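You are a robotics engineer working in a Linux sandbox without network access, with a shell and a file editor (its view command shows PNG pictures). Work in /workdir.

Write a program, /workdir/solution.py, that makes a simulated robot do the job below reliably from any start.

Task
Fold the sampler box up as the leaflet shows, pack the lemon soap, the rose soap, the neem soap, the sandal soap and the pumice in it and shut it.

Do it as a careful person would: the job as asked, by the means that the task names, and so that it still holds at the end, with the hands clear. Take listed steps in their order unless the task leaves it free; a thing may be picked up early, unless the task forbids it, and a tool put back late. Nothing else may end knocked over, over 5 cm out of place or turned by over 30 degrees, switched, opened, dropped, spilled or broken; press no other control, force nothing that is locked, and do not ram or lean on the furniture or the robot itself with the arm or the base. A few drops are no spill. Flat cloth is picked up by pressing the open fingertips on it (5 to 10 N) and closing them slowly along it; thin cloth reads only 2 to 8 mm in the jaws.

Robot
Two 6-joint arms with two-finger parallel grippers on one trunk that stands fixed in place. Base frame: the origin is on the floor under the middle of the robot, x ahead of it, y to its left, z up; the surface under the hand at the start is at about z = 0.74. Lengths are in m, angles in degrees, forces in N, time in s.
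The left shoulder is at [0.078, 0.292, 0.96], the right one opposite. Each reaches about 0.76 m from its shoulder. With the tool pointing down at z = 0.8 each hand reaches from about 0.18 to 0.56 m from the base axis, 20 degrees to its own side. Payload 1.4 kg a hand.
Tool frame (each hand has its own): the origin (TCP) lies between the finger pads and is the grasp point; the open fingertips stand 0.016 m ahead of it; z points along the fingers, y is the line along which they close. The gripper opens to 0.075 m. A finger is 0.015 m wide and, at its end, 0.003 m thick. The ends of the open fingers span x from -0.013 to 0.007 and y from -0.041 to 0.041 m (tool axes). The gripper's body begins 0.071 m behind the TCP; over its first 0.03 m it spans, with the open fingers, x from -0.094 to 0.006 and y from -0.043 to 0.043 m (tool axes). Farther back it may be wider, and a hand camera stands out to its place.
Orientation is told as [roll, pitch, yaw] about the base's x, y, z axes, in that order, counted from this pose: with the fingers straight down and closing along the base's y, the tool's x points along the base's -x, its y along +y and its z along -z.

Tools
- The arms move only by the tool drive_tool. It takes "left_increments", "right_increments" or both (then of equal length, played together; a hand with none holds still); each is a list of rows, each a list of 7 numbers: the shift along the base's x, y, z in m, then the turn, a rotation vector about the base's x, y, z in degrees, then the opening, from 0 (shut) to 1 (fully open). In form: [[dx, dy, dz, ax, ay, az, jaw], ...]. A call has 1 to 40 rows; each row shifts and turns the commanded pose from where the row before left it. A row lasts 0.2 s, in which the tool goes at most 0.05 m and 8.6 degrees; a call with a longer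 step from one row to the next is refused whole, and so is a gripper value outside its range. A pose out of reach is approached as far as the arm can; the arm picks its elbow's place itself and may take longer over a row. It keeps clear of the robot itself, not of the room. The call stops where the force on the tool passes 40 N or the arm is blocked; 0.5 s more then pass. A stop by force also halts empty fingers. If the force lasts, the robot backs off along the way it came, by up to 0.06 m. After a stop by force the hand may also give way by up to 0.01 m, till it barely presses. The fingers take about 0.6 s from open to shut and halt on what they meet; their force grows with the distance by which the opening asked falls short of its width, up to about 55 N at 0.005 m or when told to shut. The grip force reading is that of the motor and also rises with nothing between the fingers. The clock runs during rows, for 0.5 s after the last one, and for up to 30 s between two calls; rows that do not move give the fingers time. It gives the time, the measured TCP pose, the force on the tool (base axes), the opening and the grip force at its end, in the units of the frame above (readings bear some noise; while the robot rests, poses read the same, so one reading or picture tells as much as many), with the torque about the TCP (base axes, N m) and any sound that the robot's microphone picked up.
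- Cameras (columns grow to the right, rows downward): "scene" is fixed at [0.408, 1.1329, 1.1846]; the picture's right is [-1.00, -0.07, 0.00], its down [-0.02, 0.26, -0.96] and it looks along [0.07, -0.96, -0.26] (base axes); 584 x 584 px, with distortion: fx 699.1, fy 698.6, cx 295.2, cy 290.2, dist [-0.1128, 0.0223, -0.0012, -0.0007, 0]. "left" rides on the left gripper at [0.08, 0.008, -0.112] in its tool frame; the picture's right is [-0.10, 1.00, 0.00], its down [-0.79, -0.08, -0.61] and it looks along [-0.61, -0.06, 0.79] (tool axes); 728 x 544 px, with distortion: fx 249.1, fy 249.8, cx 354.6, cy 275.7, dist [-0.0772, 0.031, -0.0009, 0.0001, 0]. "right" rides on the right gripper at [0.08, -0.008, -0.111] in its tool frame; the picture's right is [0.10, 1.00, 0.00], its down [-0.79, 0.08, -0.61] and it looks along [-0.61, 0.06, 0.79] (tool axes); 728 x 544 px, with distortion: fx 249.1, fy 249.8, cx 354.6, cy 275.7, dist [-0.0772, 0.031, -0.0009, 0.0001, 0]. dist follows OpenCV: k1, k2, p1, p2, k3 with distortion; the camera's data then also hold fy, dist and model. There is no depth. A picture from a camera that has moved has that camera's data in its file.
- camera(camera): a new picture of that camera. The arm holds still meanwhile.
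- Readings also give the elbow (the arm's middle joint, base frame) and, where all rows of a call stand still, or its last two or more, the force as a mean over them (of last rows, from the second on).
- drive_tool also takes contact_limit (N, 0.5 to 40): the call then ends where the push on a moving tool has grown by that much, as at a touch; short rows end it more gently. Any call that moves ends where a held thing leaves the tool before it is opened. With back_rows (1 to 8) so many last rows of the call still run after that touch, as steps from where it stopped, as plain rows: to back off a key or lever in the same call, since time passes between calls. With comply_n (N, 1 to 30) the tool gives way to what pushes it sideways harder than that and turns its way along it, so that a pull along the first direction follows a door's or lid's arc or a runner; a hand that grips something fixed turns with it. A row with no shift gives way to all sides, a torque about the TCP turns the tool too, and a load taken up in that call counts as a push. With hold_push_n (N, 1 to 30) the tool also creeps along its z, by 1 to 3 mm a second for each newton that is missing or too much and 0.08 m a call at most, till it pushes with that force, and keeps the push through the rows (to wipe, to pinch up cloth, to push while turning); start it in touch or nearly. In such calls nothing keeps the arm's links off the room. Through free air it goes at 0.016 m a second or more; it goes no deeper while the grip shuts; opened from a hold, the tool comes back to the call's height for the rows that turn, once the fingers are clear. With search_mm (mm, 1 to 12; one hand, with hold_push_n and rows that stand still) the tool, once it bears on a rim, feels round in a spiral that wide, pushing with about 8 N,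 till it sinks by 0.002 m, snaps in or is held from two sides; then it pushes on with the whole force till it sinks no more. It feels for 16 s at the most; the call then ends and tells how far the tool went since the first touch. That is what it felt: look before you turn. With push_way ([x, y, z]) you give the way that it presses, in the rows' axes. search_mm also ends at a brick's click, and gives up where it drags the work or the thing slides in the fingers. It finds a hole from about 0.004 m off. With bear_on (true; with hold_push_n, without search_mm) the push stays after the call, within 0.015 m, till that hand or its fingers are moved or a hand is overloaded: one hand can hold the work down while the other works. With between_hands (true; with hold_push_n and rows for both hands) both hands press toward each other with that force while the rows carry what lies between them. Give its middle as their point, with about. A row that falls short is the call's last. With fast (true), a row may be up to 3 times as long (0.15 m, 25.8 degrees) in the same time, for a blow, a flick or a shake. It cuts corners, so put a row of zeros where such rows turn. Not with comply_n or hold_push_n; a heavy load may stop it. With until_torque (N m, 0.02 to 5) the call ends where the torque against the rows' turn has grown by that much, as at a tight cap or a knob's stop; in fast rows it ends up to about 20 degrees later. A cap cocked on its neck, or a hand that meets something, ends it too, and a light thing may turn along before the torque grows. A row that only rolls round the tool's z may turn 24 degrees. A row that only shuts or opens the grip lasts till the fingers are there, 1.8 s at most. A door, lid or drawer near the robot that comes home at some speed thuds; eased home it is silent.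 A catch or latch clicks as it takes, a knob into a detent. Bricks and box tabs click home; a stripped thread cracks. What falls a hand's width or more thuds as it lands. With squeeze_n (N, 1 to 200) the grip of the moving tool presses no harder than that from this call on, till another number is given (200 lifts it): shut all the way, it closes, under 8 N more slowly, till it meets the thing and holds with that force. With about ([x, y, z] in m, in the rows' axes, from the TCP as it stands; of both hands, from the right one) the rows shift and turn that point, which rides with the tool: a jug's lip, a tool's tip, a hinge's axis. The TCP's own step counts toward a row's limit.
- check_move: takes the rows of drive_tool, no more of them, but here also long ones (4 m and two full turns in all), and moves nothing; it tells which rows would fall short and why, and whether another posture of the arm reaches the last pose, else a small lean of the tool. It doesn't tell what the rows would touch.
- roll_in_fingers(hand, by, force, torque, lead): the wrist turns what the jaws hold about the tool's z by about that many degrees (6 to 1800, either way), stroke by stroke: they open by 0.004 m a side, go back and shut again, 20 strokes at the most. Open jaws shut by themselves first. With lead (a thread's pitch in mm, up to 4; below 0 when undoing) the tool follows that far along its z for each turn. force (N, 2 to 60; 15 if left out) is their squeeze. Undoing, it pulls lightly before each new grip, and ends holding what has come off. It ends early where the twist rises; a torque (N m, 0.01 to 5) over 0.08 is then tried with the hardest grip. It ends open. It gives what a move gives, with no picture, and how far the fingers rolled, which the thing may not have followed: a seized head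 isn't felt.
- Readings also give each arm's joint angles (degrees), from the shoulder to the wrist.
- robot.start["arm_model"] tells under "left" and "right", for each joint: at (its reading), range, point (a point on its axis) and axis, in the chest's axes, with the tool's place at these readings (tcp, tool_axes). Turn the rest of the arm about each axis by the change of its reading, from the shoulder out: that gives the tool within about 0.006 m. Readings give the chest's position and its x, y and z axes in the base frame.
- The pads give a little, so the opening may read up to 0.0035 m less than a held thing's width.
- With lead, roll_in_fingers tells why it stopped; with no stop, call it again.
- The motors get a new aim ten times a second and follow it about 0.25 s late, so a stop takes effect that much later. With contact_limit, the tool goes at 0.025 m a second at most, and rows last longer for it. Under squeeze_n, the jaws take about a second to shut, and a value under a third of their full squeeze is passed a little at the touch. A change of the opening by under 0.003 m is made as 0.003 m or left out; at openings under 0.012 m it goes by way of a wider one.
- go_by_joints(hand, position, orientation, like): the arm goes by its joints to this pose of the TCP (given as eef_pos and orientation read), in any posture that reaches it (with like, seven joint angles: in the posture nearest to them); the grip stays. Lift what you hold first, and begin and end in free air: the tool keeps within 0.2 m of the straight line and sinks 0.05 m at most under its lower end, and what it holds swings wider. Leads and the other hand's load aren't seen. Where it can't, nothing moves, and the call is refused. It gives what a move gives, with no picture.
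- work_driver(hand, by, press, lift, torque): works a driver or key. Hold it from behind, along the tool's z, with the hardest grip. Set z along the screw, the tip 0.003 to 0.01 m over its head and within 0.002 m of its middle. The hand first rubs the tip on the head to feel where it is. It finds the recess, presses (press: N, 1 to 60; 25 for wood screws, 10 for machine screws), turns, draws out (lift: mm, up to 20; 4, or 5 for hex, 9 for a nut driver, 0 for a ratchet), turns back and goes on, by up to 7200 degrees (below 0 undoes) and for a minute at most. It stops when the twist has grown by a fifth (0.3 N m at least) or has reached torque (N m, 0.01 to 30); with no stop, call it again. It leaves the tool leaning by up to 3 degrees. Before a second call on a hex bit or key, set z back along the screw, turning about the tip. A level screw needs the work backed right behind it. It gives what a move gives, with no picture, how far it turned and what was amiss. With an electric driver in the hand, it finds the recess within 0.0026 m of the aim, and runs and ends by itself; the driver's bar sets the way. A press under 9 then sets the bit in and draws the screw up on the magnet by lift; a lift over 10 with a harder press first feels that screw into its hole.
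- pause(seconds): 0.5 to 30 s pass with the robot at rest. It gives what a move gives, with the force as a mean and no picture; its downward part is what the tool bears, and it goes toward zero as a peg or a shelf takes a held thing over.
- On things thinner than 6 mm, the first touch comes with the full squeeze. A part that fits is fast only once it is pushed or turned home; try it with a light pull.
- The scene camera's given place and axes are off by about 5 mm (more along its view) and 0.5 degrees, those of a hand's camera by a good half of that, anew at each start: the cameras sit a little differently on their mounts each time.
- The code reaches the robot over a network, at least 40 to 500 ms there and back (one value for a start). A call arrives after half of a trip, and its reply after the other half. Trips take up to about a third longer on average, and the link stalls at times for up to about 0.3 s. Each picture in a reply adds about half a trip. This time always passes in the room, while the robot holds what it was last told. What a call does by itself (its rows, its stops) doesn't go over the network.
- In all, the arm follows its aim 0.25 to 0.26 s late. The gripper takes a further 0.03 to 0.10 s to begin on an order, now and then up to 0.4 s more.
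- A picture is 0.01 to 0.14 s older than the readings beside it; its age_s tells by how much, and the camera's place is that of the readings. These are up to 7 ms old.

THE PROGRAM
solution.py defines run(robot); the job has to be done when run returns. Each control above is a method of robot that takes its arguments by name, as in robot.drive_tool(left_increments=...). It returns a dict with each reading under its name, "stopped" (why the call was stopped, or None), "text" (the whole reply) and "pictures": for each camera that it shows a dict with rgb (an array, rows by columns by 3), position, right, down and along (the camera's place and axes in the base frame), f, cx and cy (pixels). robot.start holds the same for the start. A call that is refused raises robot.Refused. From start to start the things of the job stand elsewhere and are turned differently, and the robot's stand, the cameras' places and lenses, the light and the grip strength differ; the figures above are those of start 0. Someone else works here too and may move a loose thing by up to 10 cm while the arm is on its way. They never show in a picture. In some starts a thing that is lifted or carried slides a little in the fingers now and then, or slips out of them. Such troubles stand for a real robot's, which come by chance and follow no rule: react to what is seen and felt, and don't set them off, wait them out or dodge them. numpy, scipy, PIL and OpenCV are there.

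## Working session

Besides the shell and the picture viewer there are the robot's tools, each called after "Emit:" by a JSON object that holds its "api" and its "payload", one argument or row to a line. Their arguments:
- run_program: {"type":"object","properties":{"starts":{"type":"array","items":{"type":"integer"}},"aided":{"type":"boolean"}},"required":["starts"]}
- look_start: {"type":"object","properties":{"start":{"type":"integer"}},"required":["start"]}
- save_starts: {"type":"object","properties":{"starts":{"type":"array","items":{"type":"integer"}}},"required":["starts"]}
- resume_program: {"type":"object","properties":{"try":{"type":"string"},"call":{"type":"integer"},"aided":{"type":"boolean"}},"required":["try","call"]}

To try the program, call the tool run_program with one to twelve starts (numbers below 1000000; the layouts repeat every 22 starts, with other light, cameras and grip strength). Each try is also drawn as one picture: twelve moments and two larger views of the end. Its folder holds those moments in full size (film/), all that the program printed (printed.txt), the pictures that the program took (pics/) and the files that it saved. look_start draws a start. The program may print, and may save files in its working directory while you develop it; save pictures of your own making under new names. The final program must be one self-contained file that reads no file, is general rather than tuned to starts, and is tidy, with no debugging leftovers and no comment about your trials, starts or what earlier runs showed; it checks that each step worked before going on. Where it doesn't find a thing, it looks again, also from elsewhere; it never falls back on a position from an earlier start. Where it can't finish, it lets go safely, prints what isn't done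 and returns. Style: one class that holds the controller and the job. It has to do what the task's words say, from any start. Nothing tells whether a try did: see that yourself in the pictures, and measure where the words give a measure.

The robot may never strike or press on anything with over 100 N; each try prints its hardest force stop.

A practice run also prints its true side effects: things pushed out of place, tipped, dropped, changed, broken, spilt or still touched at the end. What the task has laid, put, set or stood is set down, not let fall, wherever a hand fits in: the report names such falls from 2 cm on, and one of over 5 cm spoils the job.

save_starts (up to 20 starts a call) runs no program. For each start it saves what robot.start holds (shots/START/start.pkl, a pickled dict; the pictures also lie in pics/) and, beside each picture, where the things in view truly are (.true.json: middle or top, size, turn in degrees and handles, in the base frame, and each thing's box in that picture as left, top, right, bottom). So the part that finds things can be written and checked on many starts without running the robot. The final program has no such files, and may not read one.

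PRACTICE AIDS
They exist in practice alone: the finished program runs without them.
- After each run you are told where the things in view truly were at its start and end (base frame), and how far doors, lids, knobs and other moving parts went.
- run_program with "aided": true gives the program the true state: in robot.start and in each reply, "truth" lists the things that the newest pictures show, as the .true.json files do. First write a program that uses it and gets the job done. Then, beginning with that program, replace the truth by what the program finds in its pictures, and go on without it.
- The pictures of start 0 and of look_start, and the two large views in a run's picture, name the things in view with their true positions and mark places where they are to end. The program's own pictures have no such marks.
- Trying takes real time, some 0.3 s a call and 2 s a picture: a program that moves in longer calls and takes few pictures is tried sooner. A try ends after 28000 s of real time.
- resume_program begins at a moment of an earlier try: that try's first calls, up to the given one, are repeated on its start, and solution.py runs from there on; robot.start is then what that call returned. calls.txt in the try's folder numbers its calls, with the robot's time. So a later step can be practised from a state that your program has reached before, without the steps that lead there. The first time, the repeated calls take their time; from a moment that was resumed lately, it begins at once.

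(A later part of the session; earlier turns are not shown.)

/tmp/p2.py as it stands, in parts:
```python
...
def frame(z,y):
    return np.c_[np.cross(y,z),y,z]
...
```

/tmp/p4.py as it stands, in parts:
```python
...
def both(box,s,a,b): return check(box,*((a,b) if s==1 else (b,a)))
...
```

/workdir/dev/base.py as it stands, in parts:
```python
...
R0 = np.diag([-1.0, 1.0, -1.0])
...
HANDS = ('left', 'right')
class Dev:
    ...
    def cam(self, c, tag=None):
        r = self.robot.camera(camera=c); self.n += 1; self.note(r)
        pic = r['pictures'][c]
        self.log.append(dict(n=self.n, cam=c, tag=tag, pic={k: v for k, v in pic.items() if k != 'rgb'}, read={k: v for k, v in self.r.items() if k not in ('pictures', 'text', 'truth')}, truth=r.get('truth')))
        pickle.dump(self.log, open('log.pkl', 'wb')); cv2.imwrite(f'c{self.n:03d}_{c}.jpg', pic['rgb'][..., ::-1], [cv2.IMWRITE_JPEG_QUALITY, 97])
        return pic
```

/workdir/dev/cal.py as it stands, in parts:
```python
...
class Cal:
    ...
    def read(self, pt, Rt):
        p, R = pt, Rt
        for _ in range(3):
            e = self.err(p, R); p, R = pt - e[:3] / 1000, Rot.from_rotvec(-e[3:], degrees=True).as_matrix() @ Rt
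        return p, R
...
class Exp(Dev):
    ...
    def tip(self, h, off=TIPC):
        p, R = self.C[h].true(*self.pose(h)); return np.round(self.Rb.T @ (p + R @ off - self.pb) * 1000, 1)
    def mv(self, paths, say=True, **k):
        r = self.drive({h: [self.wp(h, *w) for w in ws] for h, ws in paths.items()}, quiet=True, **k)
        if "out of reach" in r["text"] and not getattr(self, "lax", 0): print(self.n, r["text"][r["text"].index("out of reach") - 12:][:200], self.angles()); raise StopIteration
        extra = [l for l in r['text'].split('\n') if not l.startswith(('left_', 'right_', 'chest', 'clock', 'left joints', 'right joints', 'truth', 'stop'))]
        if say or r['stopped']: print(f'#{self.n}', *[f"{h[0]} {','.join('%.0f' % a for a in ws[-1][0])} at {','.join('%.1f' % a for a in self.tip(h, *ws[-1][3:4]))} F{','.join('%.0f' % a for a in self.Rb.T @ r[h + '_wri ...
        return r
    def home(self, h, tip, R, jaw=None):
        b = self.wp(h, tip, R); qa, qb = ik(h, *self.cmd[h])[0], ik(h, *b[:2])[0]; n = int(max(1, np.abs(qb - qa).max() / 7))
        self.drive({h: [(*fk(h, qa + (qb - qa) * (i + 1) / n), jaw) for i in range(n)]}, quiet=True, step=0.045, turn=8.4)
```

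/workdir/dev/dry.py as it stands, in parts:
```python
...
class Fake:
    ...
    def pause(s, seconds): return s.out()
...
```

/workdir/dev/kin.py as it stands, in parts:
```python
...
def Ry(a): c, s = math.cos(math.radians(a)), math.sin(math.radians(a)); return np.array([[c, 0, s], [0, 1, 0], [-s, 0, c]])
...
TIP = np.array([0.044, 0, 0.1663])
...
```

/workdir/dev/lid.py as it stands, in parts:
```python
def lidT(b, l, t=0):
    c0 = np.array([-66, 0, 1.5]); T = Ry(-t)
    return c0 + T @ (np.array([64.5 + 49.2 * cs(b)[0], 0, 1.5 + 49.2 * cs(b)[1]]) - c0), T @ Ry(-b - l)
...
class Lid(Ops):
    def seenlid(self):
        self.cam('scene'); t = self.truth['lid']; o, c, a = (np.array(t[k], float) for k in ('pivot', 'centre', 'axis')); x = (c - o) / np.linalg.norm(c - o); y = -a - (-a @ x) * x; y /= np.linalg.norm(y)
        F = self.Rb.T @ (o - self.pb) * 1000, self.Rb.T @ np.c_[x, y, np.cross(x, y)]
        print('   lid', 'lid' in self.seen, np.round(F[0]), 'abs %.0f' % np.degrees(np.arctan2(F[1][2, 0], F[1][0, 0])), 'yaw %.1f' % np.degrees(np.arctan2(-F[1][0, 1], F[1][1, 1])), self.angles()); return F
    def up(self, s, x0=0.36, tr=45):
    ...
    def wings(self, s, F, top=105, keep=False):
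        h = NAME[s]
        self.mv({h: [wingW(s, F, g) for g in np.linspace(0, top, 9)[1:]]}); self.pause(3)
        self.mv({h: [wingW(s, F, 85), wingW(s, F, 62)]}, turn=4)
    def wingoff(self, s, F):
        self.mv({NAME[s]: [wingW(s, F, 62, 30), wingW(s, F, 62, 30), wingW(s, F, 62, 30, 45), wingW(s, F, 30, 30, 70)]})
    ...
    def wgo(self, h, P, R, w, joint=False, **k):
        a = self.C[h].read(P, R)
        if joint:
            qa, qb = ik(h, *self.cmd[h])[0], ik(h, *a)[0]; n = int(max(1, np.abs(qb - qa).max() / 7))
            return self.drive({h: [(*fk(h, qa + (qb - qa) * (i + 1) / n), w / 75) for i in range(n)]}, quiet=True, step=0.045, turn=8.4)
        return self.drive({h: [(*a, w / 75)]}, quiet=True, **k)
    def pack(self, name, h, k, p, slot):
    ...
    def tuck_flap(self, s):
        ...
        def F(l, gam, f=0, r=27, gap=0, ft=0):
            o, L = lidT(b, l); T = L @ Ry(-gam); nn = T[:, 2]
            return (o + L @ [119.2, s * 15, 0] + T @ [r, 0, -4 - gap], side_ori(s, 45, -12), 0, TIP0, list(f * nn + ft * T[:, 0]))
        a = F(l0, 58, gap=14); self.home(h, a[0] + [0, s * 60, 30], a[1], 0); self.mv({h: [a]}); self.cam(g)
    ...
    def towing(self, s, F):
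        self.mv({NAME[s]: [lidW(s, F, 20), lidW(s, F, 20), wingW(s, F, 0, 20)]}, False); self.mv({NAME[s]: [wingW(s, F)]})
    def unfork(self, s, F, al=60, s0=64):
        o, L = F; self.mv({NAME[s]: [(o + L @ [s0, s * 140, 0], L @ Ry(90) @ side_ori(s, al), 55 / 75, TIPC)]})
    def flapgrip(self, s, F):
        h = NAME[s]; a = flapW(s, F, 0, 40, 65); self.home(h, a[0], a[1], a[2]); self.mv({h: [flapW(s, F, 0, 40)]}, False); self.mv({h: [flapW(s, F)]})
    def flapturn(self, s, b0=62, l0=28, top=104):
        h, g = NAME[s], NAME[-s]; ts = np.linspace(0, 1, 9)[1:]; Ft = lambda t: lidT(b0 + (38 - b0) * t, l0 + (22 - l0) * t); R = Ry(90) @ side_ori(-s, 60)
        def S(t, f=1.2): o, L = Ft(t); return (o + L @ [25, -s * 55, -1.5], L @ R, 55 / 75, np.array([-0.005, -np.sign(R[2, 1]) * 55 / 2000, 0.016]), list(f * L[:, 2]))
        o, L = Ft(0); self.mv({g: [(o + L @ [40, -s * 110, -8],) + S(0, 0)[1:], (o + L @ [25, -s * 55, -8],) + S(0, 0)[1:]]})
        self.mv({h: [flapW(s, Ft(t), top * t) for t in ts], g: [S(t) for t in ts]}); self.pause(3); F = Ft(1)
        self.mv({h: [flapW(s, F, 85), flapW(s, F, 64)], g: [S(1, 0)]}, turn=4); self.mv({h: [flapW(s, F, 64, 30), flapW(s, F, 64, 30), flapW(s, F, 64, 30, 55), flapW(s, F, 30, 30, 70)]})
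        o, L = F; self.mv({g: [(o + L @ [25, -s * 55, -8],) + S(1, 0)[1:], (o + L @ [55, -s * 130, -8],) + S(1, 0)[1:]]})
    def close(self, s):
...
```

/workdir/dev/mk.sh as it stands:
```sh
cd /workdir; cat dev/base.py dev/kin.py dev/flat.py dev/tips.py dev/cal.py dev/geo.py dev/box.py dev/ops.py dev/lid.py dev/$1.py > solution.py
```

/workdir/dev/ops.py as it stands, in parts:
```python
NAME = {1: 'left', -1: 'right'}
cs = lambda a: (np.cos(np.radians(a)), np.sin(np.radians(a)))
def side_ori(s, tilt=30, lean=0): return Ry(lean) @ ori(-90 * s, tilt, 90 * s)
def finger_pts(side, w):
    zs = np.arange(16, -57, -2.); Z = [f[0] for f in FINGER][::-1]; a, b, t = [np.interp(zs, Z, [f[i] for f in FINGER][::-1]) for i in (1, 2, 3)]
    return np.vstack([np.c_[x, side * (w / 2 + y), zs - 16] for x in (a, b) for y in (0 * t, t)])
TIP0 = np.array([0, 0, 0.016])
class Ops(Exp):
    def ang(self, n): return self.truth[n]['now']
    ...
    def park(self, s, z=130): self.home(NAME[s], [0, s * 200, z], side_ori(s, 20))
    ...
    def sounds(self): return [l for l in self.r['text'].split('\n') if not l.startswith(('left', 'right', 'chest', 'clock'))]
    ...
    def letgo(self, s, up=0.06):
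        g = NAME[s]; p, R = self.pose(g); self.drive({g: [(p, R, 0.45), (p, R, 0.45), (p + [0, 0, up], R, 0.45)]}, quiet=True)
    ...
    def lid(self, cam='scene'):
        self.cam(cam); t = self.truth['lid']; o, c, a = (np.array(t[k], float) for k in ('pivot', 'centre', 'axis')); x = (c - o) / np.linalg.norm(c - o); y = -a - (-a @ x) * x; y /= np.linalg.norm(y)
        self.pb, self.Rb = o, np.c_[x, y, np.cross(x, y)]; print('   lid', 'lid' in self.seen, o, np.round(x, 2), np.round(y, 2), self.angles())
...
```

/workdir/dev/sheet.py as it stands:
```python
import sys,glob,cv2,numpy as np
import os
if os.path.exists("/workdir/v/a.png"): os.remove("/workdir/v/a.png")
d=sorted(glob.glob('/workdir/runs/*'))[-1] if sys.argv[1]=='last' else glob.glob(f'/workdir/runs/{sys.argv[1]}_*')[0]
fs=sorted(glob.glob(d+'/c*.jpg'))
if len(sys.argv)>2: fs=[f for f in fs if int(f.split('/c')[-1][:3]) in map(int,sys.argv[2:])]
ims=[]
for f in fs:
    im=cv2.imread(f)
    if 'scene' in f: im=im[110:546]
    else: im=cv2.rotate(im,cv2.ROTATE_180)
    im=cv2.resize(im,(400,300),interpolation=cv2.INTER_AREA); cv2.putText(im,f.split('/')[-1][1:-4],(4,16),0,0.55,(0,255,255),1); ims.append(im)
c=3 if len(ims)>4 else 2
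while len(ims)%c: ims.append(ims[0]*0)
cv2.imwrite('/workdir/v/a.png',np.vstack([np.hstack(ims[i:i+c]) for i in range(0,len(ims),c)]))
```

```bash
cd /workdir; cat runs/061_*/log.txt | cut -c1-170 | tail -32; ls runs/061_*; cat runs/061_*/calls.txt | head -5 | cut -c1-200
```

```text
#155 l 88,140,109 at 88.6,140.0,109.1 F-0,-1,-1   B[356, -77, 743] -91 t1 BW=52 LLW=70 L=37 LF=1 RLW=58
#156 l 96,55,70 at 94.2,54.9,71.0 F-1,1,1   B[355, -77, 742] -91 t1 BW=52 LLW=70 L=36 LF=1 RLW=58
#157 r 151,-38,138 at 147.4,-34.9,137.2 F-1,-1,1 l 117,55,53 at 118.9,55.2,53.6 F-2,0,0   B[357, -79, 742] -89 t0 BW=34 LLW=70 L=25 LF=103 RLW=58
#158 pause 3 B[357, -79, 742] -89 t0 BW=34 LLW=70 L=25 LF=103 RLW=58
#159 r 156,-38,145 at 155.5,-38.0,146.4 F-2,-1,-0 l 117,55,53 at 119.2,55.4,50.7 F2,0,0   B[358, -78, 742] -90 t0 BW=35 LLW=70 L=24 LF=65 RLW=58
   REACH right [162.8701 -81.0963 202.1815] [  7.  50.  41.  86.  53. -82.]
#160 r 163,-81,202 at 162.1,-80.5,205.2 F-1,-0,-0   B[358, -78, 741] -90 t0 BW=36 LLW=70 L=24 LF=58 RLW=58
#161 l 138,130,75 at 137.5,130.1,76.7 F-2,-1,-0   B[358, -78, 741] -90 t0 BW=36 LLW=70 L=24 LF=58 RLW=58
   lid True [102.   7.  30.] abs 59 yaw 1.0 B[358, -78, 741] -90 t0 BW=36 LLW=70 L=24 LF=58 RLW=58
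#174 lemon soap 0.0337 [29.  0. 12.] 0.0 B[358, -78, 741] -90 t0 BW=36 L=24
#184 pumice 0.0337 [28. 42. 12.] -179.0 B[358, -78, 741] -90 t0 BW=36 LLW=70 L=24
#195 sandal soap 0.0337 [ 24. -40.  12.] 0.0 B[358, -78, 741] -90 t0 BW=36 L=24 RLW=58
#205 rose soap 0.0515 [-29. -28.  12.] 90.0 B[358, -78, 741] -90 t0 BW=36
#218 neem soap 0.0517 [-23.  31.  12.] 90.0 B[358, -78, 741] -90 t0 BW=36
   lid False [104.   0.  30.] abs 59 yaw -0.0 B[358, -78, 741] -90 t0 LLW=70 RLW=58
#223 l 166,0,163 at 165.1,-3.7,163.8 F2,-1,-0   B[358, -78, 741] -90 t0 BW=36 LLW=70 L=24 LF=58 RLW=58
#224 l 80,0,179 at 78.0,-1.7,177.6 F3,-1,2   B[358, -78, 741] -90 t0 BW=52 LLW=70 L=36 LF=63 RLW=58
#225 l 9,0,164 at 9.6,-1.1,162.8 F1,-1,1   B[358, -78, 741] -90 t0 BW=67 LLW=70 L=46 LF=63 RLW=58
#226 l -32,0,131 at -30.9,-0.7,130.1 F1,-1,1   B[358, -78, 741] -90 t0 BW=35 LLW=70
#230 l -52,0,108 at -52.2,0.1,107.8 F2,-2,-1 r 73,0,38 at 70.1,-0.7,38.1 F1,-0,-0   B[358, -75, 741] -88 t0 BW=34 L=26 RLW=58
#231 l -54,0,93 at -50.7,2.0,92.7 F-0,0,2 r 71,0,38 at 63.0,-1.4,36.2 F2,0,0   B[358, -75, 741] -88 t0 BW=34 L=26 RLW=58
#232 l -52,0,81 at -44.7,0.7,83.6 F0,-0,-0 r 70,0,38 at 58.4,-2.7,36.0 F-1,-0,-1   B[358, -75, 741] -88 t0 BW=34 L=26 RLW=58
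#233 l -55,0,66 at -47.1,-0.3,71.5 F-0,-0,1 r 70,0,38 at 58.5,-2.7,36.2 F0,0,0   B[358, -75, 741] -88 t0 BW=34 L=26 RLW=58
#234 l -56,0,54 at -48.8,0.1,58.7 F1,0,1 r 70,0,38 at 59.5,-2.5,36.7 F-1,-1,0   B[358, -75, 741] -88 t0 BW=34 L=26
#236 l -66,0,54 at -64.2,-1.8,55.2 F1,1,-1 r 70,0,38 at 65.7,-0.9,37.1 F2,0,-0   B[353, -75, 741] -88 t0 BW=34 L=26 RLW=58
#237 l -38,0,100 at -38.5,-0.4,100.4 F-1,1,-0   B[353, -75, 741] -88 t0 BW=34 L=26 RLW=58
#238 l -42,0,54 at -50.9,12.6,43.5 F-0,1,0   B[353, -75, 741] -88 t0 BW=34 L=26 RLW=58
[]
#239 l -42,0,110 at -41.6,-0.4,108.8 F0,1,-1 r 90,0,38 at 90.4,-0.7,40.4 F-2,-1,0   B[353, -75, 741] -88 t0 BW=34 LLW=70 L=26 RLW=58
#240 l -42,200,130 at -41.8,198.5,130.2 F0,-2,-0 r 90,-200,130 at 89.6,-198.9,130.3 F-3,0,-1   B[353, -76, 741] -88 t0 LLW=70 L=25 LF=58 RLW=55
#241 pause 5 B[353, -76, 741] -88 t0 LLW=70 L=25 LF=58 RLW=55
   lid True [100.   6.  29.] abs 59 yaw 2.2 B[353, -76, 741] -88 t0 LBE=88 LLW=70 LS=90 L=25 LF=58 RBE=90 RLW=55 RS=91
c125_scene.jpg
c162_scene.jpg
c219_left.jpg
c221_scene.jpg
c229_scene.jpg
c235_scene.jpg
c242_scene.jpg
calls.txt
film
film.png
log.pkl
log.txt
pics
printed.txt
solution.py
states.pkl
1 3.7 s drive_tool
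2 8.3 s drive_tool
3 9.7 s drive_tool
4 11.4 s drive_tool
5 14.8 s drive_tool
```

```bash
cd /workdir; cat >> dev/lid.py <<'E'
    def press(self, s, F, al=60, s0=62, v=46):
        h = NAME[s]; o, L = F; R = Ry(90) @ side_ori(s, al)
        def W(v, n, w, f=(0, 0)): return (o + L @ [s0, s * v, n], L @ R, w / 75, np.array([-0.005, np.sign(R[2, 1]) * w / 2000, 0.016]), list(L @ [0, s * f[0], f[1]]))
        def A(g, w=0, r=28, f=2, over=0):
            c, n = cs(g); return W(77 + r * c + 1.5 * n, r * n - 1.5 * c + over * c, w, (-f * n, f * c))
        self.mv({h: [W(125, 22, 55), W(99, 22, 55)]}, False)
        self.mv({h: [A(62, 55, over=6), A(75, 55, over=8), A(90, 55), A(105, 55, f=3), A(120, 50, f=3), W(55, 22, 42, (-3, 0)), W(v, 20, 36, (-2, 0))]}, step=0.006)
        self.mv({h: [W(v, 14, 22), W(v, 4, 0)]}, step=0.004, squeeze_n=200); self.pause(4); print('   w', self.r[h + '_gripper_width'])
        self.mv({h: [W(v + 2, 14, 19), W(50, 20, 35), A(125, 45, f=0)]}, step=0.004); self.mv({h: [A(g, 50, f=0) for g in (115, 105, 95, 85)]}, step=0.003); self.mv({h: [W(100, 28, 55)]})
E
cat > dev/e34.py <<'E'
def run(robot):
    D = Lid(robot, (35, 107)); D.terse = 1; D.lax = 1; D.letgo(1); D.park(1); D.up(1)
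    F = lidT(62, 28); D.wings(-1, F); D.wingoff(-1, F); D.press(-1, F); D.unfork(-1, F); D.flapgrip(-1, F)
    D.towing(1, F); D.wings(1, F); D.wingoff(1, F); D.press(1, F); D.unfork(1, F); D.flapturn(-1); D.seenlid()
    if min(D.truth.get(n + ' lid wing', {'now': 90})['now'] for n in HANDS) < 84 and D.r['clock'] > 300: return
    D.home('right', [-40, -230, 150], R0, 0.7); D.home('left', [-40, 230, 150], R0, 0.7)
    D.pack('lemon soap', 'left', 0, 18, (25, 0)); D.pack('pumice', 'left', 0, 25, (25, 42)); D.home('left', [-40, 230, 150], R0, 0.7)
    D.pack('sandal soap', 'right', 0, 25, (25, -42)); D.pack('rose soap', 'right', 1, 10, (-27, -31)); D.home('right', [-40, -230, 150], R0, 0.7)
    D.wgo('left', np.array([0.52, 0.22, 0.88]), Ry(-20) @ R0, 70, True)
    D.pack('neem soap', 'left', 1, 24, (-27, 31)); D.cam('left'); D.home('left', [-40, 230, 150], R0, 0.7); D.seenlid()
    D.close(1)
E
sh dev/mk.sh e34; python3 dev/dry.py 35 107 | head -20
```

```text
REACH gap (np.float64(11.2), 'j5', 'body') {'left': array([ 0.416, -0.027,  0.864]), 'right': array([ 0.448, -0.133,  0.924])}
   REACH right [162.8701 -81.0963 202.1815] [  7.  50.  41.  86.  53. -82.]
REACH gap (np.float64(11.8), 'cam', 'beam') {'left': array([0.305, 0.185, 0.78 ]), 'right': array([ 0.314, -0.312,  0.908])}
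REACH gap (np.float64(6.7), 'cam', 'beam') {'left': array([0.305, 0.185, 0.766]), 'right': array([ 0.314, -0.312,  0.908])}
REACH gap (np.float64(6.7), 'cam', 'beam') {'left': array([0.305, 0.185, 0.766]), 'right': array([ 0.314, -0.312,  0.908])}
```

Emit:
{"api": "resume_program", "payload": {
  "try": "035_start20",
  "call": 107,
  "aided": true
}}

```text
start 20: the program ran to its end; ended at 528 s after 137 calls; force stops 0; side effects: none; picture: runs/063_start20/film.png
truly, at the start (base frame, m): sampler box middle [0.349, -0.086, 0.741], turned -91.0 degrees; lemon soap middle [0.315, 0.197, 0.749], turned 10.0 degrees; sampler box inside top [0.35, -0.086, 0.743], turned -91.0 degrees; rose soap middle [0.394, -0.285, 0.749], turned 177.0 degrees; neem soap middle [0.589, 0.128, 0.749], turned 51.0 degrees; sandal soap middle [0.283, -0.295, 0.749], turned -59.0 degrees; pumice middle [0.36, 0.101, 0.749], turned -167.0 degrees; sampler box right side middle [0.347, -0.192, 0.741], turned to -0.0 degrees (shut 90.0, open 0.0); sampler box left front ear middle [0.26, 0.022, 0.741], turned to -0.0 degrees (shut 90.0, open 0.0); sampler box left side middle [0.35, 0.021, 0.741], turned to -0.0 degrees (shut 90.0, open 0.0); sampler box right front ear middle [0.257, -0.19, 0.741], turned to -0.0 degrees (shut 90.0, open 0.0); sampler box right back ear middle [0.436, -0.193, 0.741], turned to 0.0 degrees (shut 90.0, open 0.0); sampler box front wall middle [0.259, -0.084, 0.741], turned to -0.0 degrees (shut 90.0, open 0.0); sampler box back wall middle [0.438, -0.087, 0.741], turned to -0.0 degrees (shut 90.0, open 0.0); sampler box wall top middle [0.232, -0.084, 0.741], turned to -0.0 degrees (shut 90.0, open 0.0); sampler box inner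 wall middle [0.204, -0.083, 0.741], turned to 0.0 degrees (shut 90.0, open 0.0)
truly, at the end (base frame, m): sampler box middle [0.345, -0.073, 0.741], turned -95.0 degrees; lemon soap middle [0.373, -0.076, 0.752], turned -5.0 degrees; sampler box inside top [0.346, -0.073, 0.743], turned -95.0 degrees; rose soap middle [0.316, -0.098, 0.752], turned 85.0 degrees; neem soap middle [0.324, -0.039, 0.752], turned 85.0 degrees; sandal soap middle [0.366, -0.117, 0.752], turned -4.0 degrees; pumice middle [0.377, -0.032, 0.752], turned 175.0 degrees; sampler box right lid wing middle [0.419, -0.154, 0.841], turned to 100.5 degrees (shut 90.0, open 0.0); sampler box left side middle [0.353, 0.008, 0.766], turned to 90.5 degrees (shut 90.0, open 0.0); sampler box left lid wing middle [0.433, -0.008, 0.841], turned to 100.8 degrees (shut 90.0, open 0.0); drain grid middle [0.535, -0.395, 0.748], turned -90.0 degrees; sampler box right back ear middle [0.401, -0.132, 0.766], turned to 90.0 degrees (shut 90.0, open 0.0); sampler box lid flap middle [0.429, -0.081, 0.909], turned to 55.9 degrees (shut 90.0, open 0.0); sampler box lid middle [0.444, -0.083, 0.838], turned to 39.7 degrees (shut 90.0, open 0.0); sampler box right side middle [0.337, -0.154, 0.766], turned to 90.9 degrees (shut 90.0, open 0.0); sampler box left back ear middle [0.412, -0.026, 0.766], turned to 88.4 degrees (shut 90.0, open 0.0)
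truly, parts that move: sampler box right side turns from 90 (shut) to 0 (open) degrees: -0 at the start, -0 to 91 on the way, 90.9 at the end; sampler box left front ear turns from 90 (shut) to 0 (open) degrees: -0 at the start, -0 to 89.6 on the way, 89.6 at the end; sampler box left side turns from 90 (shut) to 0 (open) degrees: -0 at the start, -0 to 90.5 on the way, 90.5 at the end; sampler box right front ear turns from 90 (shut) to 0 (open) degrees: -0 at the start, -0 to 89.6 on the way, 89.6 at the end; sampler box right back ear turns from 90 (shut) to 0 (open) degrees: 0 at the start, 0 to 90.3 on the way, 90 at the end; sampler box front wall turns from 90 (shut) to 0 (open) degrees: -0 at the start, -0 to 89.5 on the way, 89.5 at the end; sampler box back wall turns from 90 (shut) to 0 (open) degrees: -0 at the start, -0.8 to 89.1 on the way, 58.2 at the end; sampler box wall top turns from 90 (shut) to 0 (open) degrees: -0 at the start, -0 to 80.7 on the way, 80.7 at the end
```

```bash
cd /workdir; tail -n +20 $(ls -d runs/* | tail -1)/log.txt | cut -c1-170
```

```text
#136 pause 4 B[355, -79, 742] -91 t0 BW=59 L=31 LF=1 RLW=172
   w 0.0055
#137 r 64,-62,107 at 62.2,-62.9,104.6 F-2,-1,1   B[357, -81, 742] -90 t0 BW=59 L=31 LF=1 RLW=121
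#138 r 60,-81,107 at 59.9,-80.5,105.4 F0,1,0   B[356, -81, 742] -90 t0 BW=59 L=31 LF=1 RLW=101
#139 r 60,-100,107 at 59.7,-99.3,107.1 F-1,0,0   B[356, -81, 742] -90 t0 BW=59 L=31 LF=1 RLW=101
#140 r 88,-140,109 at 88.1,-138.9,109.5 F-2,1,1   B[356, -81, 742] -90 t0 BW=59 L=31 LF=1 RLW=101
#143 r 88,-38,176 at 87.4,-38.6,174.9 F0,-1,0   B[356, -82, 742] -90 t0 BW=59 L=31 RLW=101
#145 l 88,89,107 at 86.8,88.4,108.1 F-0,-0,1   B[355, -81, 742] -91 t0 BW=59 L=31 RLW=101
#146 l 76,74,107 at 75.6,74.0,107.7 F-2,4,2   B[356, -84, 742] -91 t0 BW=58 LLW=104 L=32 RLW=101
#147 pause 3 B[356, -84, 742] -91 t0 BW=58 LLW=105 L=32 RLW=101
#148 l 77,83,107 at 77.8,82.5,108.6 F-0,0,-0   B[355, -83, 742] -90 t0 BW=59 LLW=62 L=31 RLW=101
#149 l 47,148,107 at 46.2,148.2,108.3 F-0,-1,2   B[351, -82, 742] -91 t0 BW=59 LLW=59 L=29 LF=2 RLW=101
#151 l 68,46,107 at 63.0,47.6,106.7 F-2,3,1   B[347, -91, 743] -91 t1 BW=52 LLW=136 L=33 LF=5 RLW=101
#152 l 84,46,107 at 83.8,47.9,106.5 F1,3,1   B[351, -91, 743] -90 t1 BW=54 LLW=172 L=36 LF=1 RLW=101
#153 pause 4 B[352, -92, 743] -90 t1 BW=54 LLW=172 L=36 RLW=101
   w 0.0053
#154 l 64,62,107 at 63.0,61.8,106.8 F2,-0,-0   B[352, -87, 743] -91 t1 BW=55 LLW=123 L=33 LF=3 RLW=101
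#155 l 60,81,107 at 60.0,80.2,106.6 F1,-1,0   B[352, -86, 743] -91 t1 BW=55 LLW=101 L=32 LF=3 RLW=101
#156 l 60,100,107 at 59.3,99.9,106.4 F2,-0,0   B[351, -85, 743] -91 t1 BW=55 LLW=101 L=32 LF=3 RLW=101
#157 l 88,140,109 at 87.5,139.0,107.0 F3,-0,-0   B[351, -85, 743] -91 t1 BW=55 LLW=101 L=32 LF=3 RLW=101
#158 l 96,55,70 at 95.0,55.2,71.6 F-1,1,0   B[351, -85, 743] -91 t1 BW=55 LLW=101 L=32 LF=3 RLW=101
#159 r 151,-38,138 at 150.1,-35.3,138.0 F-4,-2,5 l 117,55,53 at 120.9,56.0,52.9 F0,1,-1   B[362, -80, 744] -89 t2 BW=34 LLW=101 L=31 LF=99 RLW=101
#160 pause 3 B[362, -80, 744] -89 t2 BW=34 LLW=101 L=31 LF=99 RLW=101
#161 r 156,-38,145 at 156.8,-37.3,144.4 F-1,-0,2 l 117,55,53 at 118.4,55.3,52.5 F-0,0,0   B[360, -81, 742] -90 t0 BW=38 LLW=101 L=22 LF=64 RLW=101
   REACH right [162.8701 -81.0963 202.1815] [  7.  50.  41.  86.  53. -82.]
#162 r 163,-81,202 at 162.9,-80.3,202.7 F-3,-1,-1   B[359, -81, 741] -90 t0 BW=38 LLW=101 L=21 LF=56 RLW=101
#163 l 138,130,75 at 137.6,129.1,75.0 F3,0,-1   B[359, -81, 741] -90 t0 BW=38 LLW=101 L=20 LF=56 RLW=101
   lid True [102.   5.  32.] abs 57 yaw 1.0 B[359, -81, 741] -90 t0 BW=38 LLW=101 L=20 LF=56 RLW=101
#176 lemon soap 0.0337 [28. -1. 12.] 1.0 B[359, -81, 741] -90 t0 BW=38 L=20
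#186 pumice 0.0337 [28. 44. 12.] -179.0 B[359, -81, 741] -90 t0 BW=38 LLW=101 L=20
#197 sandal soap 0.0337 [ 24. -40.  12.] 0.0 B[359, -80, 741] -90 t0 BW=38 L=20 RLW=101
#207 rose soap 0.0517 [-27. -28.  12.] 90.0 B[359, -80, 741] -90 t0 
#220 neem soap 0.0517 [-24.  32.  12.] 90.0 B[359, -80, 741] -90 t0 
   lid False [103.   0.  32.] abs 57 yaw -0.0 B[359, -80, 741] -90 t0 LLW=101 RLW=101
#225 l 169,0,162 at 168.5,-0.7,162.8 F-3,2,-0   B[359, -80, 741] -90 t0 BW=38 LLW=101 L=20 LF=56 RLW=101
#226 l 80,0,179 at 79.2,-0.6,178.5 F3,-2,2   B[359, -80, 741] -90 t0 BW=56 LLW=101 L=30 LF=65 RLW=101
#227 l 9,0,165 at 9.2,-0.4,164.2 F2,-1,1   B[359, -80, 741] -90 t0 BW=75 LLW=101 L=38 LF=64 RLW=101
#228 l -32,0,132 at -33.3,-0.3,130.9 F0,-2,2   B[359, -80, 741] -90 t0 LLW=101 L=53 LF=66 RLW=101
#232 l -52,0,108 at -52.3,-0.5,108.2 F2,-2,1 r 73,0,38 at 71.9,-0.9,36.2 F2,0,-1   B[359, -80, 741] -90 t0 BW=88 L=60 LF=65 RLW=101
#233 l -54,0,93 at -55.6,1.0,92.8 F-2,-1,2 r 71,0,38 at 71.1,-1.0,36.1 F1,0,-0   B[359, -80, 741] -90 t0 BW=89 L=65 LF=69 RLW=101
#234 l -52,0,81 at -54.1,1.1,81.1 F-2,-1,1 r 70,0,38 at 70.1,-1.3,36.0 F2,-0,0   B[359, -80, 741] -90 t0 BW=89 L=70 LF=84 RLW=101
#235 l -55,0,66 at -57.4,-2.8,69.2 F-4,0,4 r 70,0,38 at 71.9,-1.5,35.8 F4,-0,2   B[359, -80, 741] -90 t0 BW=87 L=74 LF=83 RLW=101
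#236 l -56,0,54 at -55.5,-4.2,57.0 F-2,-1,2 r 70,0,38 at 72.0,-1.5,35.9 F1,-0,1   B[360, -80, 741] -91 t0 BW=88 L=72 LF=96 RLW=100
#238 l -66,0,54 at -66.2,-1.9,55.3 F0,-1,0 r 70,0,38 at 73.0,-1.5,36.3 F1,-0,0   B[357, -78, 742] -92 t0 BW=84 L=42 LF=56 RLW=100
#239 l -38,0,100 at -39.4,1.0,101.2 F-1,1,-0   B[349, -77, 741] -92 t0 BW=74 L=42 LF=56 RLW=100
#240 l -42,0,54 at -51.3,11.5,45.8 F-1,1,1   B[345, -73, 741] -95 t0 BW=68 L=57 LF=86
[]
#241 l -42,0,110 at -42.4,1.4,108.3 F0,-1,-1 r 90,0,38 at 91.9,-1.2,37.0 F-2,-0,1   B[345, -73, 741] -95 t0 BW=58 L=46 LF=56 RLW=100
#242 l -42,200,130 at -41.5,200.8,129.8 F-0,-1,1 r 90,-200,130 at 90.7,-201.0,126.3 F-2,-1,0   B[345, -73, 741] -95 t0 LLW=101 L=40 LF=56 RLW=100
#243 pause 5 B[345, -73, 741] -95 t0 LLW=101 L=40 LF=56 RLW=100
   lid True [83. -3. 38.] abs 88 yaw -5.7 B[345, -73, 741] -95 t0 LBE=88 LLW=101 LS=90 L=40 LF=56 RBE=90 RLW=100 RS=91
```

```bash
cd /workdir
cat >> dev/lid.py <<'E'
    def close(self, s):
        h, g = NAME[s], NAME[-s]; self.frame(); b0, l0, g0 = self.ang('back wall'), self.ang('lid'), self.ang('lid flap'); T0 = np.vstack([finger_pts(1, 0), finger_pts(-1, 0)]); T0 = T0[T0[:, 2] > -1]
        def F(b, l, gam, f=0, pitch=-10, r=27, gap=0, tilt=35):
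            o, L = lidT(b, l); T = L @ Ry(-gam); nn = T[:, 2]; R = side_ori(s, tilt, pitch)
            return (o + L @ [119.2, 0, 0] + T @ [r, 0, -1.5 - gap - (T0 @ R.T @ nn).max()], R, 0, TIP0, list(f * nn))
        def G(b, l, f=0, gap=0, r=45, ft=0):
            o, L = lidT(b, l); nn = L[:, 2]; R = side_ori(-s, 35, -3)
            return (o + L @ [r, 0, -1.5 - gap - (T0 @ R.T @ nn).max()], R, 0, TIP0, list(f * nn + ft * L[:, 0]))
        S = lambda u, z, f=0: ([u, 0, z], side_ori(s, 35, -12), 0, TIP0, [f, 0, 0])
        a = F(b0, l0, g0, gap=10); self.home(h, a[0] + [0, s * 110, 20], a[1], 0); self.mv({h: [a]})
        self.mv({h: [F(b0 + (82 - b0) * t, l0 + (54 - l0) * t, g0 + 9 * min(1, 3 * t), 1.1 * min(1, 3 * t)) for t in np.linspace(0, 1, 9)]}, step=0.012)
        a = G(84, 52, gap=12); self.home(g, a[0] + [20, -s * 110, 20], a[1], 0); self.mv({g: [a, G(84, 54, 1)]}, step=0.02); self.cam('scene')
        self.mv({g: [G(88, 64, 2.5, ft=0.8)]}, step=0.005); a = F(84, 54, 65, gap=10); self.mv({h: [a, S(-95, 110), S(-92, 60)]}); self.cam(h)
        self.mv({h: [S(-70, 60, 1.5)]}, step=0.006); self.mv({h: [S(-55.5, 58, 2.6)], g: [G(88, 65, 3.3, ft=1.2)]}, step=0.004); self.cam(h)
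        self.mv({g: [G(89, 72, 4.5, ft=1.2)]}, step=0.003); self.mv({g: [G(89, 79, 5, ft=1.2)]}, step=0.003); self.cam('scene')
        P = lambda u, z, f=0: ([u, 0, z], side_ori(s, 35, -12), 0, TIP0, [0, 0, -f])
        self.mv({h: [S(-70, 60), P(-70, 90), P(-42, 88)]}, step=0.015); self.mv({h: [P(-42, 76), P(-44, 57, 3), P(-44, 54.5, 8)], g: [G(89, 80, 3), G(90, 89, 2)]}, step=0.005); print(self.sounds()); self.pause(4)
        self.mv({g: [G(90, 89, gap=30)]}, step=0.01); self.mv({h: [P(-44, 58), P(-44, 110)]}, step=0.008); self.mv({h: [([-42, s * 200, 130], P(0, 0)[1], 0, TIP0)], g: [([30, -s * 200, 130], G(90, 90)[1], 0, TIP0)]}); self.terse = 0; self.pause(10); self.seenlid()
E
cat > dev/e35.py <<'E'
def run(robot):
    D = Lid(robot, (63, 222)); D.terse = 1; D.lax = 1; D.close(1)
E
sh dev/mk.sh e35; python3 dev/dry.py 63 222 | head -20; sed -n '220,224p' runs/063*/calls.txt
```

```text
REACH gap (np.float64(11.9), 'body', 'body') {'left': array([ 0.308, -0.089,  0.896]), 'right': array([ 0.397, -0.091,  0.832])}
REACH gap (np.float64(7.4), 'body', 'body') {'left': array([ 0.308, -0.089,  0.896]), 'right': array([ 0.381, -0.093,  0.822])}
REACH gap (np.float64(9.4), 'body', 'body') {'left': array([ 0.3  , -0.091,  0.831]), 'right': array([ 0.373, -0.095,  0.814])}
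REACH gap (np.float64(6.6), 'body', 'body') {'left': array([ 0.3  , -0.091,  0.831]), 'right': array([ 0.372, -0.096,  0.808])}
REACH gap (np.float64(0.0), 'body', 'body') {'left': array([ 0.306, -0.09 ,  0.858]), 'right': array([ 0.372, -0.096,  0.808])}
REACH gap (np.float64(0.0), 'body', 'body') {'left': array([ 0.304, -0.091,  0.88 ]), 'right': array([ 0.381, -0.091,  0.834])}

220 481.3 s drive_tool
221 481.4 s camera
222 483.6 s drive_tool
223 483.7 s camera
224 487.9 s drive_tool
```

```bash
cd /workdir; python3 - <<'E'
s=open('dev/lid.py').read(); i=s.rindex('    def close(self, s):'); a,b=s[:i],s[i:]
b=b.replace('tilt=35','tilt=45').replace('side_ori(-s, 35, -3)','side_ori(-s, 48, -3)').replace('side_ori(s, 35, -12)','side_ori(s, 45, -12)').replace('L @ [119.2, 0, 0]','L @ [119.2, s * 10, 0]').replace('L @ [r, 0, -1.5','L @ [r, -s * 14, -1.5').replace('([u, 0, z], side','([u, s * 10, z], side')
open('dev/lid.py','w').write(a+b)
E
sed -i 's/(63, 222)/(63, 223)/' dev/e35.py; sh dev/mk.sh e35; python3 dev/dry.py 63 223 | head -20
```

```text
reach ok
```

Emit:
{"api": "resume_program", "payload": {
  "try": "063_start20",
  "call": 223,
  "aided": true
}}

```text
start 20: the program ran to its end; ended at 537 s after 23 calls; force stops 0; side effects: none; picture: runs/064_start20/film.png
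truly, at the start (base frame, m): sampler box middle [0.349, -0.086, 0.741], turned -91.0 degrees; lemon soap middle [0.315, 0.197, 0.749], turned 10.0 degrees; sampler box inside top [0.35, -0.086, 0.743], turned -91.0 degrees; rose soap middle [0.394, -0.285, 0.749], turned 177.0 degrees; neem soap middle [0.589, 0.128, 0.749], turned 51.0 degrees; sandal soap middle [0.283, -0.295, 0.749], turned -59.0 degrees; pumice middle [0.36, 0.101, 0.749], turned -167.0 degrees; sampler box right side middle [0.347, -0.192, 0.741], turned to -0.0 degrees (shut 90.0, open 0.0); sampler box left front ear middle [0.26, 0.022, 0.741], turned to -0.0 degrees (shut 90.0, open 0.0); sampler box left side middle [0.35, 0.021, 0.741], turned to -0.0 degrees (shut 90.0, open 0.0); sampler box right front ear middle [0.257, -0.19, 0.741], turned to -0.0 degrees (shut 90.0, open 0.0); sampler box right back ear middle [0.436, -0.193, 0.741], turned to 0.0 degrees (shut 90.0, open 0.0); sampler box front wall middle [0.259, -0.084, 0.741], turned to -0.0 degrees (shut 90.0, open 0.0); sampler box back wall middle [0.438, -0.087, 0.741], turned to -0.0 degrees (shut 90.0, open 0.0); sampler box wall top middle [0.232, -0.084, 0.741], turned to -0.0 degrees (shut 90.0, open 0.0); sampler box inner wall middle [0.204, -0.083, 0.741], turned to 0.0 degrees (shut 90.0, open 0.0)
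truly, at the end (base frame, m): sampler box middle [0.351, -0.093, 0.741], turned -106.0 degrees; lemon soap middle [0.379, -0.099, 0.752], turned -15.0 degrees; sampler box inside top [0.353, -0.093, 0.743], turned -106.0 degrees; rose soap middle [0.318, -0.112, 0.752], turned 74.0 degrees; neem soap middle [0.337, -0.055, 0.752], turned 74.0 degrees; sandal soap middle [0.365, -0.137, 0.752], turned -14.0 degrees; pumice middle [0.39, -0.057, 0.752], turned 165.0 degrees; sampler box right lid wing middle [0.409, -0.186, 0.842], turned to 100.4 degrees (shut 90.0, open 0.0); sampler box right back ear middle [0.395, -0.161, 0.766], turned to 89.2 degrees (shut 90.0, open 0.0); sampler box right side middle [0.328, -0.17, 0.766], turned to 90.9 degrees (shut 90.0, open 0.0); sampler box lid flap middle [0.435, -0.117, 0.91], turned to 54.1 degrees (shut 90.0, open 0.0); sampler box lid middle [0.447, -0.121, 0.838], turned to 38.2 degrees (shut 90.0, open 0.0); sampler box left front ear middle [0.307, -0.025, 0.766], turned to 89.6 degrees (shut 90.0, open 0.0); sampler box left side middle [0.374, -0.014, 0.766], turned to 90.5 degrees (shut 90.0, open 0.0); sampler box back wall middle [0.429, -0.115, 0.76], turned to 48.8 degrees (shut 90.0, open 0.0); drain grid middle [0.535, -0.395, 0.748], turned -90.0 degrees
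truly, parts that move: sampler box right side turns from 90 (shut) to 0 (open) degrees: -0 at the start, -0 to 91 on the way, 90.9 at the end; sampler box left front ear turns from 90 (shut) to 0 (open) degrees: -0 at the start, -0 to 89.6 on the way, 89.6 at the end; sampler box left side turns from 90 (shut) to 0 (open) degrees: -0 at the start, -0 to 90.5 on the way, 90.5 at the end; sampler box right front ear turns from 90 (shut) to 0 (open) degrees: -0 at the start, -0 to -0 on the way, -0 at the end; sampler box right back ear turns from 90 (shut) to 0 (open) degrees: 0 at the start, 0 to 90.3 on the way, 89.2 at the end; sampler box front wall turns from 90 (shut) to 0 (open) degrees: -0 at the start, -0 to 89.5 on the way, 89.5 at the end; sampler box back wall turns from 90 (shut) to 0 (open) degrees: -0 at the start, -0.8 to 90.5 on the way, 48.8 at the end; sampler box wall top turns from 90 (shut) to 0 (open) degrees: -0 at the start, -0 to 80.8 on the way, 80.8 at the end
```

```bash
cd /workdir; cat $(ls -d runs/* | tail -1)/log.txt | cut -c1-190; python3 dev/sheet.py last
```

```text
#225 l 169,10,163 at 168.7,9.8,164.1 F-2,1,-0   B[359, -80, 741] -90 t0 BW=38 LLW=101 L=20 LF=56 RLW=101
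#226 l -41,10,128 at -42.6,9.0,129.1 F1,-0,2   B[359, -80, 741] -90 t0 BW=90 LLW=101 L=47 LF=66 RLW=101
#228 r 40,-14,85 at 40.1,-14.8,82.5 F1,0,1   B[359, -80, 741] -90 t0 BW=90 LLW=101 L=47 LF=65 RLW=101
#230 r 29,-14,77 at 32.5,-13.3,76.1 F2,0,2   B[357, -80, 741] -90 t0 BW=90 LLW=101 L=56 LF=56 RLW=101
#231 l -92,10,60 at -93.7,10.4,62.3 F-1,-0,0   B[357, -80, 741] -90 t0 BW=90 L=56 LF=56 RLW=101
#233 l -70,10,60 at -73.5,12.3,59.7 F-2,1,1   B[357, -80, 741] -90 t0 BW=88 L=56 LF=71 RLW=101
#234 l -56,10,58 at -56.6,13.5,56.9 F-3,-1,-0 r 29,-14,76 at 37.9,-11.9,78.3 F3,-1,6   B[357, -79, 741] -91 t0 BW=86 L=53 LF=93 RLW=101
#236 r 25,-14,70 at 35.9,-11.8,74.1 F2,-1,7   B[357, -79, 741] -91 t0 BW=87 L=56 LF=96 RLW=101
#237 r 22,-14,65 at 33.1,-11.8,70.7 F2,-2,10   B[357, -79, 741] -91 t0 BW=90 L=60 LF=98 RLW=101
#239 l -42,10,88 at -57.0,15.8,84.0 F-4,1,-0   B[357, -78, 741] -91 t0 BW=81 L=61 LF=75 RLW=101
#240 l -44,10,54 at -53.8,17.2,48.0 F-2,-1,3 r 20,-14,56 at 40.1,-7.1,67.0 F3,-3,8   B[357, -76, 741] -92 t0 BW=84 L=69 LF=98 RLW=100
[]
#241 pause 4 B[357, -76, 741] -92 t0 BW=84 L=69 LF=99 RLW=100
#242 r 20,-14,86 at 20.9,-13.3,83.4 F-1,-1,-1   B[356, -76, 741] -93 t0 LLW=101 L=69 LF=99 RLW=100
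#243 l -44,10,110 at -53.7,16.6,103.7 F-2,-0,-1   B[360, -77, 741] -94 t0 BW=79 L=60 LF=54 RLW=100
#244 l -42,200,130 at -43.3,201.2,132.3 F2,0,0 r 30,-200,130 at 30.8,-199.9,128.2 F-2,1,-1   B[351, -93, 741] -106 t0 BW=49 L=38 LF=54 RLW=100
#245 pause 10 B[351, -93, 741] -106 t0 BW=49 LFE=90 LS=90 L=38 LF=54 RBE=89 RLW=100 RS=91
   lid True [ 85. -40.  38.] abs 87 yaw -16.3 B[351, -93, 741] -106 t0 BW=49 LFE=90 LS=90 L=38 LF=54 RBE=89 RLW=100 RS=91
```

View /workdir/v/a.png

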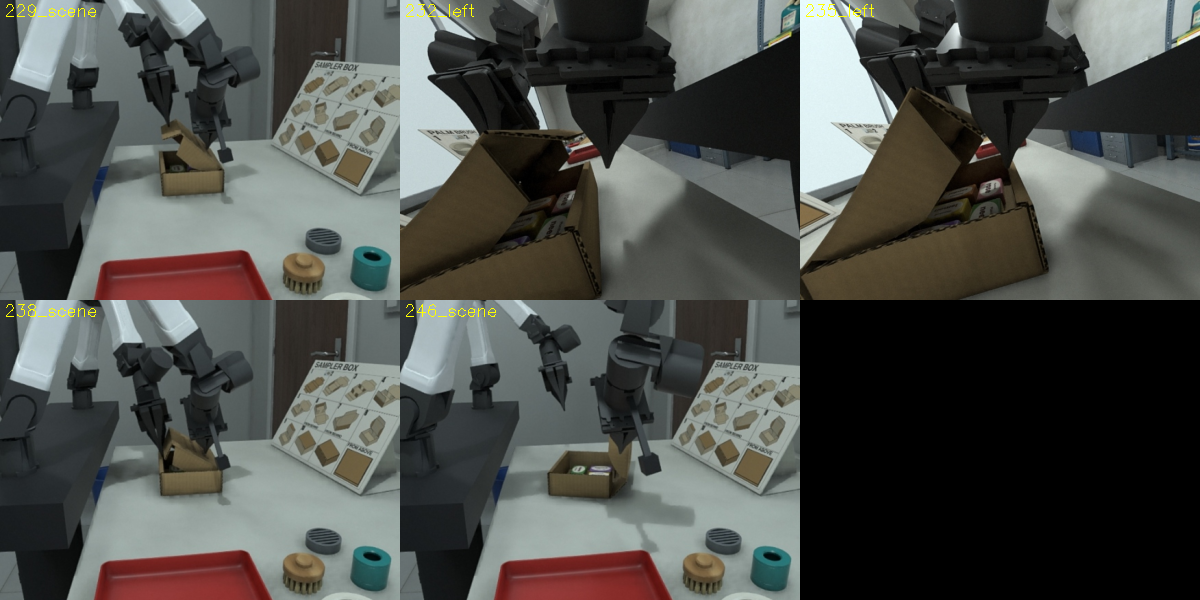

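```bash
cd /workdir; cat >> dev/lid.py <<'E'
    def servo(self, paths, n=2, tol=1.0, cap=12, **k):
        self.bias = getattr(self, 'bias', {}); B = lambda h, w: (np.array(w[0]) + self.bias.get(h, 0),) + tuple(w[1:])
        self.mv({h: [B(h, w) for w in ws] for h, ws in paths.items()}, **k)
        for i in range(n):
            e = {h: np.array(ws[-1][0]) - self.tip(h, ws[-1][3]) for h, ws in paths.items()}; print('      err', {h[0]: np.round(v, 1) for h, v in e.items()})
            if max(np.abs(v).max() for v in e.values()) < tol: break
            for h in e: self.bias[h] = np.clip(self.bias.get(h, 0) + e[h] * [1.1, 1, 0.8], -cap, cap)
            self.mv({h: [B(h, ws[-1])] for h, ws in paths.items()}, **k)
    def close(self, s):
        h, g = NAME[s], NAME[-s]; self.frame(); b0, l0, g0 = self.ang('back wall'), self.ang('lid'), self.ang('lid flap'); T0 = np.vstack([finger_pts(1, 0), finger_pts(-1, 0)]); T0 = T0[T0[:, 2] > -1]
        def sup(R, nn): P = T0 @ R.T; k = np.exp((P @ nn - (P @ nn).max()) / 0.7); return k @ P / k.sum() * [1, 0, 1]
        def F(b, l, gam, f=0, pitch=-12, r=30, gap=0, tilt=45):
            o, L = lidT(b, l); T = L @ Ry(-gam); nn = T[:, 2]; R = side_ori(s, tilt, pitch)
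            return (o + L @ [119.2, s * 12, 0] + T @ [r, 0, -1.5 - gap] - sup(R, nn), R, 0, TIP0, list(f * nn))
        def G(b, l, f=0, gap=0, r=68, ft=0):
            o, L = lidT(b, l); nn = L[:, 2]; R = side_ori(-s, 48, -3)
            return (o + L @ [r, -s * 16, -1.5 - gap] - sup(R, nn), R, 0, TIP0, list(f * nn + ft * L[:, 0]))
        a = F(b0, l0, g0, gap=10); self.home(h, a[0] + [0, s * 110, 20], a[1], 0); self.mv({h: [a]})
        self.mv({h: [F(b0 + (89 - b0) * t, l0 + (47 - l0) * t, g0 + 9 * min(1, 3 * t), 1.1 * min(1, 3 * t), r=28) for t in np.linspace(0, 1, 9)]}, step=0.012)
        a = G(89, 46, gap=12); self.home(g, a[0] + [20, -s * 110, 20], a[1], 0); self.mv({g: [a, G(89, 47, 0.5)]}, step=0.02)
        self.servo({g: [G(89, 55, 1.5), G(89, 63, 1.6)]}, step=0.008, n=1); self.mv({h: [F(89, 47, 65, gap=10), F(89, 63, 56, gap=12)]}); self.cam(h)
        self.servo({h: [F(89, 63, a, f) for a, f in ((60, 0.6), (70, 1.3), (80, 2))], g: [G(89, 63, 1.4, ft=0.5)]}, step=0.006, n=1)
        self.servo({h: [F(89, l, a, f) for l, a, f in ((64, 92, 2.8), (65, 103, 3.5))], g: [G(89, 64, 1.4, ft=1), G(89, 65, 1.4, ft=1.2)]}, step=0.005); self.cam(h)
        self.servo({h: [F(89, 71, 103, 3.4, r=29)], g: [G(89, 72, 1.8, ft=1.2)]}, step=0.004, n=1); self.servo({g: [G(89, 79, 3.5, ft=1.2)]}, step=0.004, n=1); self.cam(h)
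        a = F(89, 71, 103, gap=14, r=29); self.mv({h: [a, (a[0] + [-15, s * 100, 30],) + a[1:]]}, step=0.015); self.bias = {}
        self.mv({g: [G(89, 84, 3.5), G(90, 90, 4), G(90, 90, 9)]}, step=0.004); print(self.sounds()); self.pause(6); self.cam(h)
        self.mv({g: [G(90, 90, 0), G(90, 86), G(90, 80)]}, step=0.002); self.mv({g: [G(90, 60), G(85, 35)]}); self.terse = 0; self.pause(10); self.seenlid()
E
sh dev/mk.sh e35; python3 dev/dry.py 63 223 | head -20
```

```text
reach ok
```

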